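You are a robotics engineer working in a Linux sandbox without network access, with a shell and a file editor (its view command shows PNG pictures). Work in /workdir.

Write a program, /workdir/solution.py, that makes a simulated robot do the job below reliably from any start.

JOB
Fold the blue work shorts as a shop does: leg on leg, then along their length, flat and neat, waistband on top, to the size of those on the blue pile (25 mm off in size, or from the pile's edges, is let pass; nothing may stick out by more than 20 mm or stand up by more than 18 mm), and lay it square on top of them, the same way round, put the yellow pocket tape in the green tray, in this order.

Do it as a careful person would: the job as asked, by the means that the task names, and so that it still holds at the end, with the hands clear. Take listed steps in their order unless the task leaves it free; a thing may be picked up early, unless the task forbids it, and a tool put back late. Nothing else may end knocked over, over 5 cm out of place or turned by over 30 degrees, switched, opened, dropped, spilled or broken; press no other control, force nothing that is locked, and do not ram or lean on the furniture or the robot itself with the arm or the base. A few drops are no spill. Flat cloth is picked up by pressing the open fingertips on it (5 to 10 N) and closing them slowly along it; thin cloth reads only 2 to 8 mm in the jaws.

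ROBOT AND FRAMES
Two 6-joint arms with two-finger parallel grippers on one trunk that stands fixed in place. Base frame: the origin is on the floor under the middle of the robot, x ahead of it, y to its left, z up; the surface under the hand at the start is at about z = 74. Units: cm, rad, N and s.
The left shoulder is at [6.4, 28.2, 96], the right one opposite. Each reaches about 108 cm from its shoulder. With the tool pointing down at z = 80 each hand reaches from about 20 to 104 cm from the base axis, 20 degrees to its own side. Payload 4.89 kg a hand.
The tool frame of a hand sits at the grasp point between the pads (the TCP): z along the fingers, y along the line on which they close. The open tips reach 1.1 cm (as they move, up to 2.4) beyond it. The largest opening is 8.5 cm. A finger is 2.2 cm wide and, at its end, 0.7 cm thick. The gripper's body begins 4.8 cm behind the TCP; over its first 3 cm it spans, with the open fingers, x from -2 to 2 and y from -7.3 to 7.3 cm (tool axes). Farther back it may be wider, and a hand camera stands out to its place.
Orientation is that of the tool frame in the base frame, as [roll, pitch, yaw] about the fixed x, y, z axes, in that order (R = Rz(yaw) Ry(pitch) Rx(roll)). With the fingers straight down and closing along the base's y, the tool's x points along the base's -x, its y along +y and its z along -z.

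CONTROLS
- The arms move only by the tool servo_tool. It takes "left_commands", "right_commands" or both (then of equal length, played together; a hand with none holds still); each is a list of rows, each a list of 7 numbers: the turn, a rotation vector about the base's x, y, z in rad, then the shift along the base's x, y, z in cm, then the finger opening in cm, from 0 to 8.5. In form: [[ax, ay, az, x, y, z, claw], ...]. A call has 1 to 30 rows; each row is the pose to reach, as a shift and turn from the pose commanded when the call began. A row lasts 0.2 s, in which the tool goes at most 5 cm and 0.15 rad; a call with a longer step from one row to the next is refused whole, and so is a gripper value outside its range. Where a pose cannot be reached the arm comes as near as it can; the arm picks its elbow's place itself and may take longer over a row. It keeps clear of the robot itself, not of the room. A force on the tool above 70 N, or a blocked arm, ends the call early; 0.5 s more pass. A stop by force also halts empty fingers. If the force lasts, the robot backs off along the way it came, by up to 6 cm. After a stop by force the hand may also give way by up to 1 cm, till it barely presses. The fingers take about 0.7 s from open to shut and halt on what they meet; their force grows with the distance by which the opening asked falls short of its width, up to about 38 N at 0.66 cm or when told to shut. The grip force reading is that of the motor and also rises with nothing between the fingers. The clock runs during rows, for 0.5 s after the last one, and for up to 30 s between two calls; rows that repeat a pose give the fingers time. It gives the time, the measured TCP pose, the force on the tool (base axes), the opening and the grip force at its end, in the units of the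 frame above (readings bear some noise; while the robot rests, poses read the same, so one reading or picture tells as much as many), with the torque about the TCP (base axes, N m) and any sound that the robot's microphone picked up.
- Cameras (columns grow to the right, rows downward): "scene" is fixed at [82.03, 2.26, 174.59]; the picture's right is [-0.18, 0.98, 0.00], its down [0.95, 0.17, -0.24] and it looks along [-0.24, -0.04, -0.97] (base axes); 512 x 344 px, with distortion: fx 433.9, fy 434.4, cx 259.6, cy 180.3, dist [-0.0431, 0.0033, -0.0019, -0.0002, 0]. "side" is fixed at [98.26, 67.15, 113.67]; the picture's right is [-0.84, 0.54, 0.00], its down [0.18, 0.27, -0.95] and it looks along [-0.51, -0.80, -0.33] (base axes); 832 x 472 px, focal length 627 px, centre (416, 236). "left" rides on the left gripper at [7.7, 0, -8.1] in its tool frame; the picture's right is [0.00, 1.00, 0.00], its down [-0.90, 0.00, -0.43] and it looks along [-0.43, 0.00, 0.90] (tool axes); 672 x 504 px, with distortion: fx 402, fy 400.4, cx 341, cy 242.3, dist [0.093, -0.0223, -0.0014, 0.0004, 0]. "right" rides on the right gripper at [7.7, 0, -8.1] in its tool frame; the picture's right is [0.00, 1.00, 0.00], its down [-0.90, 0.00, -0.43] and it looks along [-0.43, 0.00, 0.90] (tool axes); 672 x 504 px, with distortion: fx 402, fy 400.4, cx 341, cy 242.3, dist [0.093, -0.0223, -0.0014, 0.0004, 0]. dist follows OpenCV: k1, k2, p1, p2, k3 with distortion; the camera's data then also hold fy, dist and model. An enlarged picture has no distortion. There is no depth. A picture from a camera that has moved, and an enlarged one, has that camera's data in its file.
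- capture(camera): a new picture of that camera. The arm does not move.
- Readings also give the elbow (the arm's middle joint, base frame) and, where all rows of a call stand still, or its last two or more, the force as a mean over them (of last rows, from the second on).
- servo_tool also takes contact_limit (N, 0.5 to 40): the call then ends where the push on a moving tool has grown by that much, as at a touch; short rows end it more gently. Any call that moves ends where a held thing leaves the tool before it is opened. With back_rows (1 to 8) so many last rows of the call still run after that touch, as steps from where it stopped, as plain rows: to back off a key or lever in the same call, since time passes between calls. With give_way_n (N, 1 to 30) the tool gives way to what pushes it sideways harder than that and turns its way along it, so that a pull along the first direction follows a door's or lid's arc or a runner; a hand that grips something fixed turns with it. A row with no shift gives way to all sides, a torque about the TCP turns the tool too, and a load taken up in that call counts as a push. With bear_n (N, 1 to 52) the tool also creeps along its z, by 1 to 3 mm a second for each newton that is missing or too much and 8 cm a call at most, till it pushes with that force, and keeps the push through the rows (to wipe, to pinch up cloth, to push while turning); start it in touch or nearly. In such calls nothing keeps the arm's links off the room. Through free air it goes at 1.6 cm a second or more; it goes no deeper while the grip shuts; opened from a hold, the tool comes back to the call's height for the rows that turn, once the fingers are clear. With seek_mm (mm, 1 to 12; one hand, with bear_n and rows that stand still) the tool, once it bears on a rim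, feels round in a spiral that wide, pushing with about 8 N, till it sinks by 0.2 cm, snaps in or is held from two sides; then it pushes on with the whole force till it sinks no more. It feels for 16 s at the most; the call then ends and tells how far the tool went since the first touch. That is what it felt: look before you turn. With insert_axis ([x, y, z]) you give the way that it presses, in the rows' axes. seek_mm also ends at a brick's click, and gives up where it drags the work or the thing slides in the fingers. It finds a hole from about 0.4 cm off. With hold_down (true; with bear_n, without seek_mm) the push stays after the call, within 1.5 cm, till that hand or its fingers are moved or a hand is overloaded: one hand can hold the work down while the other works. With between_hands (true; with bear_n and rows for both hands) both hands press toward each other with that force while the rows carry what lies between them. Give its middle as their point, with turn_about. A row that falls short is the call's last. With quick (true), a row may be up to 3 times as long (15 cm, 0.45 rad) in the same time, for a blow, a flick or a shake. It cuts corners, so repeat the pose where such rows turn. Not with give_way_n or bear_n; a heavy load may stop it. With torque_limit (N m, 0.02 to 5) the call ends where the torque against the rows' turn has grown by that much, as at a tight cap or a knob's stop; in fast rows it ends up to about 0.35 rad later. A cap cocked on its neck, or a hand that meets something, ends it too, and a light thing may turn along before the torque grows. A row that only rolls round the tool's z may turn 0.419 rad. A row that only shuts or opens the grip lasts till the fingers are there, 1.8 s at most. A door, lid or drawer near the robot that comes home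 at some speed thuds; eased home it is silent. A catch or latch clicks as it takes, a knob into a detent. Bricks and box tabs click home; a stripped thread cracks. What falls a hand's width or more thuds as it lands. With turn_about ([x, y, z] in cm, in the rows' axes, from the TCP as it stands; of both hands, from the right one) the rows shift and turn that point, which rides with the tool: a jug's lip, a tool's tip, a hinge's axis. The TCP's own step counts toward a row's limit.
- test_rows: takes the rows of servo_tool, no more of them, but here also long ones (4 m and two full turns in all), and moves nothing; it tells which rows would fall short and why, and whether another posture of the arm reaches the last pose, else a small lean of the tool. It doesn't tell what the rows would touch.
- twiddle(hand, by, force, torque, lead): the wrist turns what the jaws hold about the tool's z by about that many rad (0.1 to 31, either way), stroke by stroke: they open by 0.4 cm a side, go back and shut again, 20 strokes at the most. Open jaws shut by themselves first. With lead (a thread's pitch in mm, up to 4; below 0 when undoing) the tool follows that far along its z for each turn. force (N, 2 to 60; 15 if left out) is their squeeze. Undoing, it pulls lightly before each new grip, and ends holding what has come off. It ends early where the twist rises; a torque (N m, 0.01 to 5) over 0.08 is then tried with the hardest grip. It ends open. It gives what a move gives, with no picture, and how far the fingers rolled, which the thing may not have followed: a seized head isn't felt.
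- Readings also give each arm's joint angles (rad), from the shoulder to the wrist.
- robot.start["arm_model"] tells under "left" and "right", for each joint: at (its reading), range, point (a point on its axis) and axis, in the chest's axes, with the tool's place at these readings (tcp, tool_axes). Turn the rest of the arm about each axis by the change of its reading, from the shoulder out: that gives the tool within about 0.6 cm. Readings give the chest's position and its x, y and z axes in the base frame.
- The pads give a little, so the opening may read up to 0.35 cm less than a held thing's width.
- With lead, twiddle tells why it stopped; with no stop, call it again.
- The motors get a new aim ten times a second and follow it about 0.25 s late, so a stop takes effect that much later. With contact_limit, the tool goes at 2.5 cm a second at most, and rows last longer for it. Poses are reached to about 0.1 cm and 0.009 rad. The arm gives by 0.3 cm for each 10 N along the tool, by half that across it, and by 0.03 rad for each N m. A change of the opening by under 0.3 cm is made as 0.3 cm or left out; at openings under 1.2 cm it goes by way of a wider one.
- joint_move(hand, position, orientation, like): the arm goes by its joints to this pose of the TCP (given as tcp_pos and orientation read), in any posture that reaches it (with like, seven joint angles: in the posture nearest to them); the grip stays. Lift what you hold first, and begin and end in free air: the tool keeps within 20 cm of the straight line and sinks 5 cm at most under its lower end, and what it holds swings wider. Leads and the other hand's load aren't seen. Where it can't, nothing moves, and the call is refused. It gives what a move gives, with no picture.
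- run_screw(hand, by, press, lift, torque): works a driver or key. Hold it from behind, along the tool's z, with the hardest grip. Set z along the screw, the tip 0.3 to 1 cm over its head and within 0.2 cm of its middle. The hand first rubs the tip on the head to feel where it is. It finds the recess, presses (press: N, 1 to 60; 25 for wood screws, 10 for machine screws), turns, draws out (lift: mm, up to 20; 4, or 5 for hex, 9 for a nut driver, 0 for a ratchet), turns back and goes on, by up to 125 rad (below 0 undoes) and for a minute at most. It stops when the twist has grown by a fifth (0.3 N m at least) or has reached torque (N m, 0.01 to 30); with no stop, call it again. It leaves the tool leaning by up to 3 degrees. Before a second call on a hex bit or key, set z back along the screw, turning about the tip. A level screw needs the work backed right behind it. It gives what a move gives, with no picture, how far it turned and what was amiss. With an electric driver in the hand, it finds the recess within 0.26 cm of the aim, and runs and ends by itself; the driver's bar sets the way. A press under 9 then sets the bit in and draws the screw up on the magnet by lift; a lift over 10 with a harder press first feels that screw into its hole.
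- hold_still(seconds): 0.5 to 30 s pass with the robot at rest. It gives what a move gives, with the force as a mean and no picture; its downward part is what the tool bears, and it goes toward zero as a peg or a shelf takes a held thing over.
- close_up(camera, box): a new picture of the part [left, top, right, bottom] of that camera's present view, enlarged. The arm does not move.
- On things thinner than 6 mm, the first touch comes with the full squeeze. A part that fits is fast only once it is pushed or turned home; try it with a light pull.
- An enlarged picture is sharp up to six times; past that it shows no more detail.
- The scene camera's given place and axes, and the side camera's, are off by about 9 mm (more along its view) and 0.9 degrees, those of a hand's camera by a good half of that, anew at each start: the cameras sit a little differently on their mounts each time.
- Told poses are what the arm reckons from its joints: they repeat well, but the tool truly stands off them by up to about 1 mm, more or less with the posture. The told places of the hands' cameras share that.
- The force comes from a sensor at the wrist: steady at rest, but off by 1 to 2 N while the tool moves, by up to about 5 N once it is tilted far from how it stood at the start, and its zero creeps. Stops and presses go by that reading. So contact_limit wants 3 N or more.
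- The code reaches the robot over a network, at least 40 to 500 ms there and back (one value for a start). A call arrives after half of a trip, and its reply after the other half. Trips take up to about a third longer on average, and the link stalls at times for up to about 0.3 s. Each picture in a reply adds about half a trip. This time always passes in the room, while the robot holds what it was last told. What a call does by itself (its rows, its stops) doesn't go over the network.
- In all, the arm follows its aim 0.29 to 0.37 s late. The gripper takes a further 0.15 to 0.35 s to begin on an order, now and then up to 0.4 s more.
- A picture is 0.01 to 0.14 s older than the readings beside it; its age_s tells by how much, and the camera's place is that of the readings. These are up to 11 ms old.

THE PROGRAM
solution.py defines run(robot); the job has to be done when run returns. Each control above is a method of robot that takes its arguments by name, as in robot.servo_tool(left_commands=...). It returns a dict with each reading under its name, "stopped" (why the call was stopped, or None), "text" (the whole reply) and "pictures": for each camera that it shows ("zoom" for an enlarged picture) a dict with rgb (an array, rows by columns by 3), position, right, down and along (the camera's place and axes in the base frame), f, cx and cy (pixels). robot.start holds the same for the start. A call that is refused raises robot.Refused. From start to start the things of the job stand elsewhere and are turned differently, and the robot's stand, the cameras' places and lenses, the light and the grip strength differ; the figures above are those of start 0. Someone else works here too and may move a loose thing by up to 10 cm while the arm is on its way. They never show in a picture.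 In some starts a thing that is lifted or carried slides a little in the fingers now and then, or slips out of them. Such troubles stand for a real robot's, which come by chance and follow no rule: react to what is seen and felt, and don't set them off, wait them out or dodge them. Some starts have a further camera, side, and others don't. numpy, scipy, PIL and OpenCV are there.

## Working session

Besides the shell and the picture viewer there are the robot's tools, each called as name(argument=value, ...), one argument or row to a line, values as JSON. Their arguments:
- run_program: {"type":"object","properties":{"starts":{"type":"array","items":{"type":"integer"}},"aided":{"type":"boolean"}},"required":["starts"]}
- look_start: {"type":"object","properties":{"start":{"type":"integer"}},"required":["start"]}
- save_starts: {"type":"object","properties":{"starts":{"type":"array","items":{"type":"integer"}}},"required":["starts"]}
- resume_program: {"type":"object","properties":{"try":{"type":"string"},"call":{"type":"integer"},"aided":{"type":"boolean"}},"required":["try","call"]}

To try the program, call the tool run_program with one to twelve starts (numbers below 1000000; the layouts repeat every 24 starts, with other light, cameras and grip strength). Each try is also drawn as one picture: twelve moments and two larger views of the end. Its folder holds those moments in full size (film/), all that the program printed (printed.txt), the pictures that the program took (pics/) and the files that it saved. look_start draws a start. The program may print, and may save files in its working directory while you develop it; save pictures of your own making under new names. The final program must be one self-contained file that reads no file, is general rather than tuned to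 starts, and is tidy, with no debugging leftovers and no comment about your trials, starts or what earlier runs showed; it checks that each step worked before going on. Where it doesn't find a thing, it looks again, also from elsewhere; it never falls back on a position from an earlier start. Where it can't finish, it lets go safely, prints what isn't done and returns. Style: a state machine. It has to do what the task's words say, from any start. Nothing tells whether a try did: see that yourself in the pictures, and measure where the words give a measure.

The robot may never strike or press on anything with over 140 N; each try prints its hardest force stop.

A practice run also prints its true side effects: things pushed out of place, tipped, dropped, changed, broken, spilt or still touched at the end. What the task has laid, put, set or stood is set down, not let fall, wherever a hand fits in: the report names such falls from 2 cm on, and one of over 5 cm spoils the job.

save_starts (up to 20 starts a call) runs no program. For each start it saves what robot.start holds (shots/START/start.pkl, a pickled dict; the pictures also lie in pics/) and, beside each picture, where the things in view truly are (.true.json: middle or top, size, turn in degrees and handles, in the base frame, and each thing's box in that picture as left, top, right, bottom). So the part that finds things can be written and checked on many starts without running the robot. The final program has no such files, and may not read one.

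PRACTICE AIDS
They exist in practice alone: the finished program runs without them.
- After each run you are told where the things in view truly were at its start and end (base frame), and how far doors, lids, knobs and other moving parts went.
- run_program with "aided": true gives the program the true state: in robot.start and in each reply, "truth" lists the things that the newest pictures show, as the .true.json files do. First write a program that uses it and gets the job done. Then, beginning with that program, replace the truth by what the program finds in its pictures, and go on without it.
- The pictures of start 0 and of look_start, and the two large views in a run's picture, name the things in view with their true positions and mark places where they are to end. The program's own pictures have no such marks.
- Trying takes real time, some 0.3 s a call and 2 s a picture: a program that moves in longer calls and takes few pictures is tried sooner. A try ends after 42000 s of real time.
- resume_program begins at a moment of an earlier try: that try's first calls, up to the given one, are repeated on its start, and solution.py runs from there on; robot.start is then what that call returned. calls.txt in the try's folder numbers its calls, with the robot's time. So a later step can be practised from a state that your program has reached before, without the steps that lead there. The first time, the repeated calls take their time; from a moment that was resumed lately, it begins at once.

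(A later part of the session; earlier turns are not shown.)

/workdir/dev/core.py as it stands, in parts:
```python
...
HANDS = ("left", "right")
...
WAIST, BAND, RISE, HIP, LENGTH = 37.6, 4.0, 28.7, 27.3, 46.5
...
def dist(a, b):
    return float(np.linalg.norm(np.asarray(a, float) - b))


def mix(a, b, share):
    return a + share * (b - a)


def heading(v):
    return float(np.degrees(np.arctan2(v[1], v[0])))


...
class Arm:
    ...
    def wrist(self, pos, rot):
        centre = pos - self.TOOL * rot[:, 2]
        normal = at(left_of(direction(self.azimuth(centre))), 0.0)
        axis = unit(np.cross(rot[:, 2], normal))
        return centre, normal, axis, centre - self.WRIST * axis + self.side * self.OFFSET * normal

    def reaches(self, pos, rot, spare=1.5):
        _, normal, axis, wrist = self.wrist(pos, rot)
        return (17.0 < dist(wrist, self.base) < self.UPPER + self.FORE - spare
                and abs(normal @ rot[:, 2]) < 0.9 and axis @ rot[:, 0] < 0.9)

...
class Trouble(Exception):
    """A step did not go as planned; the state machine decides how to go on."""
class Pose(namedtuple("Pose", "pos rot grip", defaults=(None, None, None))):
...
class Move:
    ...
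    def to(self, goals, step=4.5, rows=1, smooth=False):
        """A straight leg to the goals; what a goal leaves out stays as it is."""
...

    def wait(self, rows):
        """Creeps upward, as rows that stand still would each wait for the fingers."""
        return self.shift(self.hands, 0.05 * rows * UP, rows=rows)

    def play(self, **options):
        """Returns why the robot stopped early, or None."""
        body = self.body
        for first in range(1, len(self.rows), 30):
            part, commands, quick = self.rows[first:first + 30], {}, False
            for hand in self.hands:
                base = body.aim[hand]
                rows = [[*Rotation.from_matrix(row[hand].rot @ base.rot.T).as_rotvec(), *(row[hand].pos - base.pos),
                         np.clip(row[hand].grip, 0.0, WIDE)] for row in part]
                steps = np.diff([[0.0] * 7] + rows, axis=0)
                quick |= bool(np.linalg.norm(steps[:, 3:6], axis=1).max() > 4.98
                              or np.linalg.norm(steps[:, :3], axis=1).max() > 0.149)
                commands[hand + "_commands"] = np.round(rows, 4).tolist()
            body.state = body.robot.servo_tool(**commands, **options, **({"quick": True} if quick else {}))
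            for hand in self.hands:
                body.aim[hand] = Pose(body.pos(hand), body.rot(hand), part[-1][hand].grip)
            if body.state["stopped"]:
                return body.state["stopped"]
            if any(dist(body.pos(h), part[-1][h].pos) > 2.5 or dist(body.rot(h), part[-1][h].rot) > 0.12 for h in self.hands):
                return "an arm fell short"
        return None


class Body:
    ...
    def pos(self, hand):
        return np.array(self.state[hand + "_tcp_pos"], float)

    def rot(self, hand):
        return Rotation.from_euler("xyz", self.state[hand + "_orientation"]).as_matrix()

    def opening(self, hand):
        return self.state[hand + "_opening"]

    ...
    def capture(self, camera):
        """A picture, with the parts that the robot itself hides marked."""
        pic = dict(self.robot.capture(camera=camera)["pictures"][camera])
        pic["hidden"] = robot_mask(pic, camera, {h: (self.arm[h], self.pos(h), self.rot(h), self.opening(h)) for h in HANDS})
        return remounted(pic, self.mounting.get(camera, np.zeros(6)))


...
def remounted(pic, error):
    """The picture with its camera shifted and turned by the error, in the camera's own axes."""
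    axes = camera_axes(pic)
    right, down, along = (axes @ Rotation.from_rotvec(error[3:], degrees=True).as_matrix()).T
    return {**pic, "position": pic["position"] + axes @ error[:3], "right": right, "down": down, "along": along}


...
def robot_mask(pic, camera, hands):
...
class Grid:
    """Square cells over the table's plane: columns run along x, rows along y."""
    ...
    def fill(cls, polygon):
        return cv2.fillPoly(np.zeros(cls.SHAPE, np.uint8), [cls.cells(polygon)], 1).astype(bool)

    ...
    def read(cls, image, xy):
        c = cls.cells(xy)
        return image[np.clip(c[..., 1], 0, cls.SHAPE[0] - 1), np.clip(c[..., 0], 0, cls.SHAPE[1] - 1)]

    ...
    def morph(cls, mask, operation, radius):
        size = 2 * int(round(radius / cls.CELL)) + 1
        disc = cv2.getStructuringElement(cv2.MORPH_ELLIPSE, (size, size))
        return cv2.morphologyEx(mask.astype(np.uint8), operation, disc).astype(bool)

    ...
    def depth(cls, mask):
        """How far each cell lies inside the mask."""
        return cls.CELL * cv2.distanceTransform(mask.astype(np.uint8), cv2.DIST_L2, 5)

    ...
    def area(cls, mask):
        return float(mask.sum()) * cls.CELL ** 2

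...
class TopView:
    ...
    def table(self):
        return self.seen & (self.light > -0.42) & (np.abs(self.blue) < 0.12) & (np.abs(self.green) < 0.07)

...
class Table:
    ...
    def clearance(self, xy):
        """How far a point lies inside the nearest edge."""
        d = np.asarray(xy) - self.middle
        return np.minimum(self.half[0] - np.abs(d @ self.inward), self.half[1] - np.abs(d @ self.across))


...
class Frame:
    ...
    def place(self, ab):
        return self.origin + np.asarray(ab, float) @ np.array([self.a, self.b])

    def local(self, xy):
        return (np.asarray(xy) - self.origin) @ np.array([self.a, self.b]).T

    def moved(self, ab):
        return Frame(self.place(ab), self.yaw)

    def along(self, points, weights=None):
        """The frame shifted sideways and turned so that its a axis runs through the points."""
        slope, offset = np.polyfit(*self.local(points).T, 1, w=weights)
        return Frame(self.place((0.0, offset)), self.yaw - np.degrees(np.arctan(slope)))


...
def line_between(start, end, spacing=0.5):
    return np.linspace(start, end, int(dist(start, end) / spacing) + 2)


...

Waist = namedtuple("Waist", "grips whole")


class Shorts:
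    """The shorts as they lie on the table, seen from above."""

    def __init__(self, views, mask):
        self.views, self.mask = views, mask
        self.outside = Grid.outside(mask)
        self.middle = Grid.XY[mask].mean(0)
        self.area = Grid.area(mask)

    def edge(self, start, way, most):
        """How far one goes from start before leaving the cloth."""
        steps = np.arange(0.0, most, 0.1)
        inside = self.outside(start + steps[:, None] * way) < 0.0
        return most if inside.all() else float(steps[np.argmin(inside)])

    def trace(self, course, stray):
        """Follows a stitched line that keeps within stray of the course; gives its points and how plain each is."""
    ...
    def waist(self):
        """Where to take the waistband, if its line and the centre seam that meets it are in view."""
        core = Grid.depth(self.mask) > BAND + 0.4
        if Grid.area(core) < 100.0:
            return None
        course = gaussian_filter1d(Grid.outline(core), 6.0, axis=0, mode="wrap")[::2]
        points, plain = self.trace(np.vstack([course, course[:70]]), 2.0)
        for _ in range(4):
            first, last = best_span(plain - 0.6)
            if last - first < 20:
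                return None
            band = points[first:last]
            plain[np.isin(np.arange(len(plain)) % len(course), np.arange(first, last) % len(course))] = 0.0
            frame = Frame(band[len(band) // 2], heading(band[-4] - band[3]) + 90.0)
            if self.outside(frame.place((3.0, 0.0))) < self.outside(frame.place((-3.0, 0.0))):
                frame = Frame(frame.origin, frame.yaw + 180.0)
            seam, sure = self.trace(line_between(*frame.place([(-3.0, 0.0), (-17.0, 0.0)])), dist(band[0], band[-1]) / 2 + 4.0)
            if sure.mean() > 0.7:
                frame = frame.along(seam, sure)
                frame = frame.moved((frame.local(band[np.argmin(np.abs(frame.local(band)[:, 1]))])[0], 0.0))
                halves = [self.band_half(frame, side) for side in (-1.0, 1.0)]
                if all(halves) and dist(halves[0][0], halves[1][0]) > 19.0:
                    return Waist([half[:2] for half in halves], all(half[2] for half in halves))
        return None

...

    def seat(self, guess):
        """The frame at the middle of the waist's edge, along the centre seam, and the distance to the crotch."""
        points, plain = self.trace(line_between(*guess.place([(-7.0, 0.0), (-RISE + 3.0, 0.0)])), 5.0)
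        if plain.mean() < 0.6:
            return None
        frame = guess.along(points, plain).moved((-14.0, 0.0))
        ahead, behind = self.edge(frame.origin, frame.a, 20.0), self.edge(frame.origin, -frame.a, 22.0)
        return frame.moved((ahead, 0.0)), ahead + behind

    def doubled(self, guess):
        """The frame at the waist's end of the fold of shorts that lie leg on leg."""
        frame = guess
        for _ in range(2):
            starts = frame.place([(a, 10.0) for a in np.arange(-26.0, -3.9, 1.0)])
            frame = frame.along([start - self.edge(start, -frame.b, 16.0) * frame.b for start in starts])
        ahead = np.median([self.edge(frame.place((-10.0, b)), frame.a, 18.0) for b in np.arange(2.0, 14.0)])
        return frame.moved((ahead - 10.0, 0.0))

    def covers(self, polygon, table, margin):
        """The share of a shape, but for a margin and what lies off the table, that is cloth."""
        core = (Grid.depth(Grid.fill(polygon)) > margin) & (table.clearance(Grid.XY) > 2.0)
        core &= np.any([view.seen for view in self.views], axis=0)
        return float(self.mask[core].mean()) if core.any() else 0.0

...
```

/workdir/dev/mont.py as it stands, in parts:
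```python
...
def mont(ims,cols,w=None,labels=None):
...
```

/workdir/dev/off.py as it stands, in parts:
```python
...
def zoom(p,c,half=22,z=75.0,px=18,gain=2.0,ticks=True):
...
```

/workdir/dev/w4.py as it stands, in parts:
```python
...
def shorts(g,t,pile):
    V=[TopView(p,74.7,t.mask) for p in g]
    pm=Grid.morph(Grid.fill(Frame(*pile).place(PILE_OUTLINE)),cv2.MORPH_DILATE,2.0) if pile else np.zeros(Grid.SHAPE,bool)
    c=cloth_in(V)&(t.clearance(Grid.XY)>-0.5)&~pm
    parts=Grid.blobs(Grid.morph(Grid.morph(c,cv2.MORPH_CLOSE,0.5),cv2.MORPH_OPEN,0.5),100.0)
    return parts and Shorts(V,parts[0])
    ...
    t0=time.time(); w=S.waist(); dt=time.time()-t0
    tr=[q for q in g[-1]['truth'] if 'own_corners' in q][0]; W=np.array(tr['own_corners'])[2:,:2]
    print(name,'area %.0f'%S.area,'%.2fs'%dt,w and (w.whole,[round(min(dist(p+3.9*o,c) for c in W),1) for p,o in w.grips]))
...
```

View /workdir/dev/m1.png

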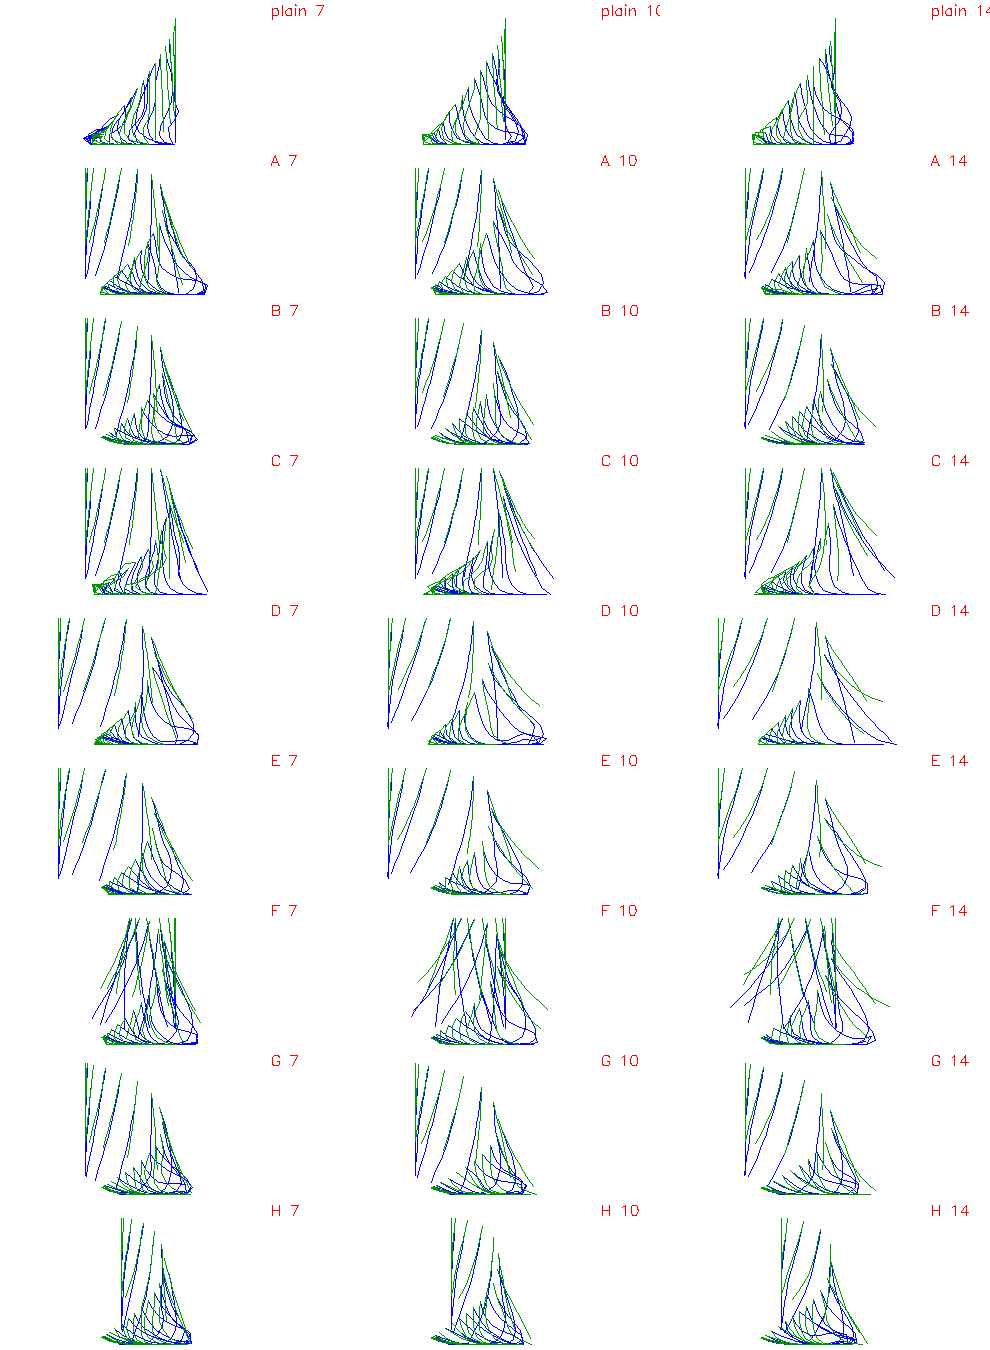

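```bash
cd /workdir/dev && python3 - <<'E'
s=open('core.py').read()

# waits
old=s[s.index('    def wait(self, rows):'):s.index('    def play(self')]
new='''    def wait(self, hands, rows, grip=None):
        """Stays in place but for a hair's breadth, as rows that stand still would each wait for the fingers."""
        for row in range(rows):
            self.to({h: Pose(self.end(h).pos + (0.05 * (-1) ** row, 0.0, 0.0), None,
                             None if grip is None else mix(self.end(h).grip, grip, 1 / (rows - row))) for h in hands})
        return self

    def run(self, **options):
        stopped = self.play(**options)
        if stopped:
            raise Trouble(stopped)

'''
s=s.replace(old,new)
s=s.replace('''    def reaches(self, pos, rot, spare=1.5):''','''    def roll(self, pose):
        """How far the last joint is turned from the middle of its range."""
        axis = self.wrist(pose.pos, pose.rot)[2]
        return heading((-axis @ pose.rot[:, 0], axis @ pose.rot[:, 1]))

    def reaches(self, pos, rot, spare=1.5):''')
s=s.replace('''        pic = dict(self.robot.capture(camera=camera)["pictures"][camera])
        pic["hidden"] = robot_mask(pic, camera, {h: (self.arm[h], self.pos(h), self.rot(h), self.opening(h)) for h in HANDS})
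        return remounted(pic, self.mounting.get(camera, np.zeros(6)))''','''        pic = dict(self.robot.capture(camera=camera)["pictures"][camera], camera=camera)
        pic["hidden"] = robot_mask(pic, camera, {h: (self.arm[h], self.pos(h), self.rot(h), self.opening(h)) for h in HANDS})
        return remounted(pic, self.mounting.get(camera, np.zeros(6)))''')

old=s[s.index('Waist = namedtuple'):s.index('class Shorts:')]
s=s.replace(old,'Waist = namedtuple("Waist", "middle crotch grips whole")\n\n\n')
s=s.replace('''        self.area = Grid.area(mask)

''','''        self.area = Grid.area(mask)
        self.seen = np.any([view.seen for view in views], axis=0)

    def all_in_view(self, table):
        rim = Grid.morph(self.mask, cv2.MORPH_DILATE, 1.0) & ~self.mask & table.mask
        return bool(rim.any() and self.seen[rim].mean() > 0.95)

''')
s=s.replace('''"""Where to take the waistband, if its line and the centre seam that meets it are in view."""''','''"""The waistband, if its line and the centre seam that meets it are in view."""''')
s=s.replace("return Waist([half[:2] for half in halves], all(half[2] for half in halves))","return Waist(frame, self.crotch(frame), [half[:2] for half in halves], all(half[2] for half in halves))")
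old=s[s.index('    def seat(self, guess):'):s.index('    def doubled(self')]
new='''    def crotch(self, frame):
        """Where the centre seam ends, if all of it lies open and straight."""
        points, plain = self.trace(line_between(*frame.place([(-1.0, 0.0), (BAND - RISE + 3.0, 0.0)])), 3.0)
        if plain.mean() < 0.75 or plain[-12:].mean() < 0.6:
            return None
        end = frame.along(points[-20:], plain[-20:] + 0.01).moved((-20.0, 0.0))
        crotch = end.place((-self.edge(end.origin, -end.a, 10.0), 0.0))
        return crotch if abs(dist(crotch, frame.origin) + BAND - RISE) < 3.0 else None

'''
s=s.replace(old,new)
s=s.replace('''        core = (Grid.depth(Grid.fill(polygon)) > margin) & (table.clearance(Grid.XY) > 2.0)
        core &= np.any([view.seen for view in self.views], axis=0)
''','''        core = (Grid.depth(Grid.fill(polygon)) > margin) & (table.clearance(Grid.XY) > 2.0) & self.seen
''')
open('core.py','w').write(s)
E
cat > w7.py <<'E'
from w4 import *
ims=[]
for name,g,T,pile in L:
    if name.split()[2] not in ('lay2','lay3','lay4'): continue
    t=table(T); S=shorts(g,t,pile); w=S.waist()
    if not w: continue
    tr=[q for q in g[-1]['truth'] if 'own_corners' in q][0]
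    print(name,'yaw %.0f'%w.middle.yaw,'neck',w.middle.local(tr['neck'][:2]),'crotch',None if w.crotch is None else w.middle.local(w.crotch),'edge %.1f'%S.edge(w.middle.origin,w.middle.a,10),S.all_in_view(t))
    c=w.middle.place((-10,0)); px=13; im=zoom(g,c,(20,18),z=74.7,px=px,gain=2.0,ticks=False); f=lambda q:(int((c[1]+18-q[1])*px),int((c[0]+20-q[0])*px))
    for p in (w.middle.origin,w.crotch):
        if p is not None: cv2.circle(im,f(p),5,(0,0,255),1)
    cv2.putText(im,name,(10,20),0,.7,(0,0,255),2); ims.append(im)
cv2.imwrite('m1.png',mont(ims,5,400))
E
python3 w7.py
```

```text
009 3 lay2 yaw -22 neck [5.9 1.7] crotch [-23.1   0.4] edge 5.7 True
009 3 lay2 yaw 3 neck [5.7 0.4] crotch [-23.    0.6] edge 4.9 True
009 15 lay2 yaw -21 neck [6.2 0.2] crotch [-23.1   0.2] edge 5.9 True
009 15 lay3 yaw 9 neck [5.  0.1] crotch [-23.1   0.2] edge 4.6 False
009 12 lay2 yaw -22 neck [5.5 0.9] crotch [-23.5   0.1] edge 5.5 True
009 12 lay3 yaw 0 neck [4.  0.3] crotch [-23.5   0.2] edge 3.6 False
009 13 lay2 yaw -31 neck [6.3 0.7] crotch [-22.5  -1.1] edge 5.8 True
009 13 lay3 yaw 2 neck [5.9 0.9] crotch [-22.4  -0.4] edge 5.4 False
009 17 lay2 yaw -36 neck [5.9 1.3] crotch None edge 5.6 True
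009 17 lay3 yaw 7 neck [5.1 1.3] crotch [-22.1  -0.3] edge 4.6 True
007 3 lay2 yaw -23 neck [6.4 0.6] crotch [-23.    0.4] edge 5.8 True
007 13 lay2 yaw -20 neck [5.4 1.7] crotch [-23.    0.3] edge 5.2 True
007 15 lay2 yaw -21 neck [6.1 0.5] crotch [-22.8  -0. ] edge 5.9 True
007 15 lay3 yaw 182 neck [-5.3  0.7] crotch None edge 2.9 False
```

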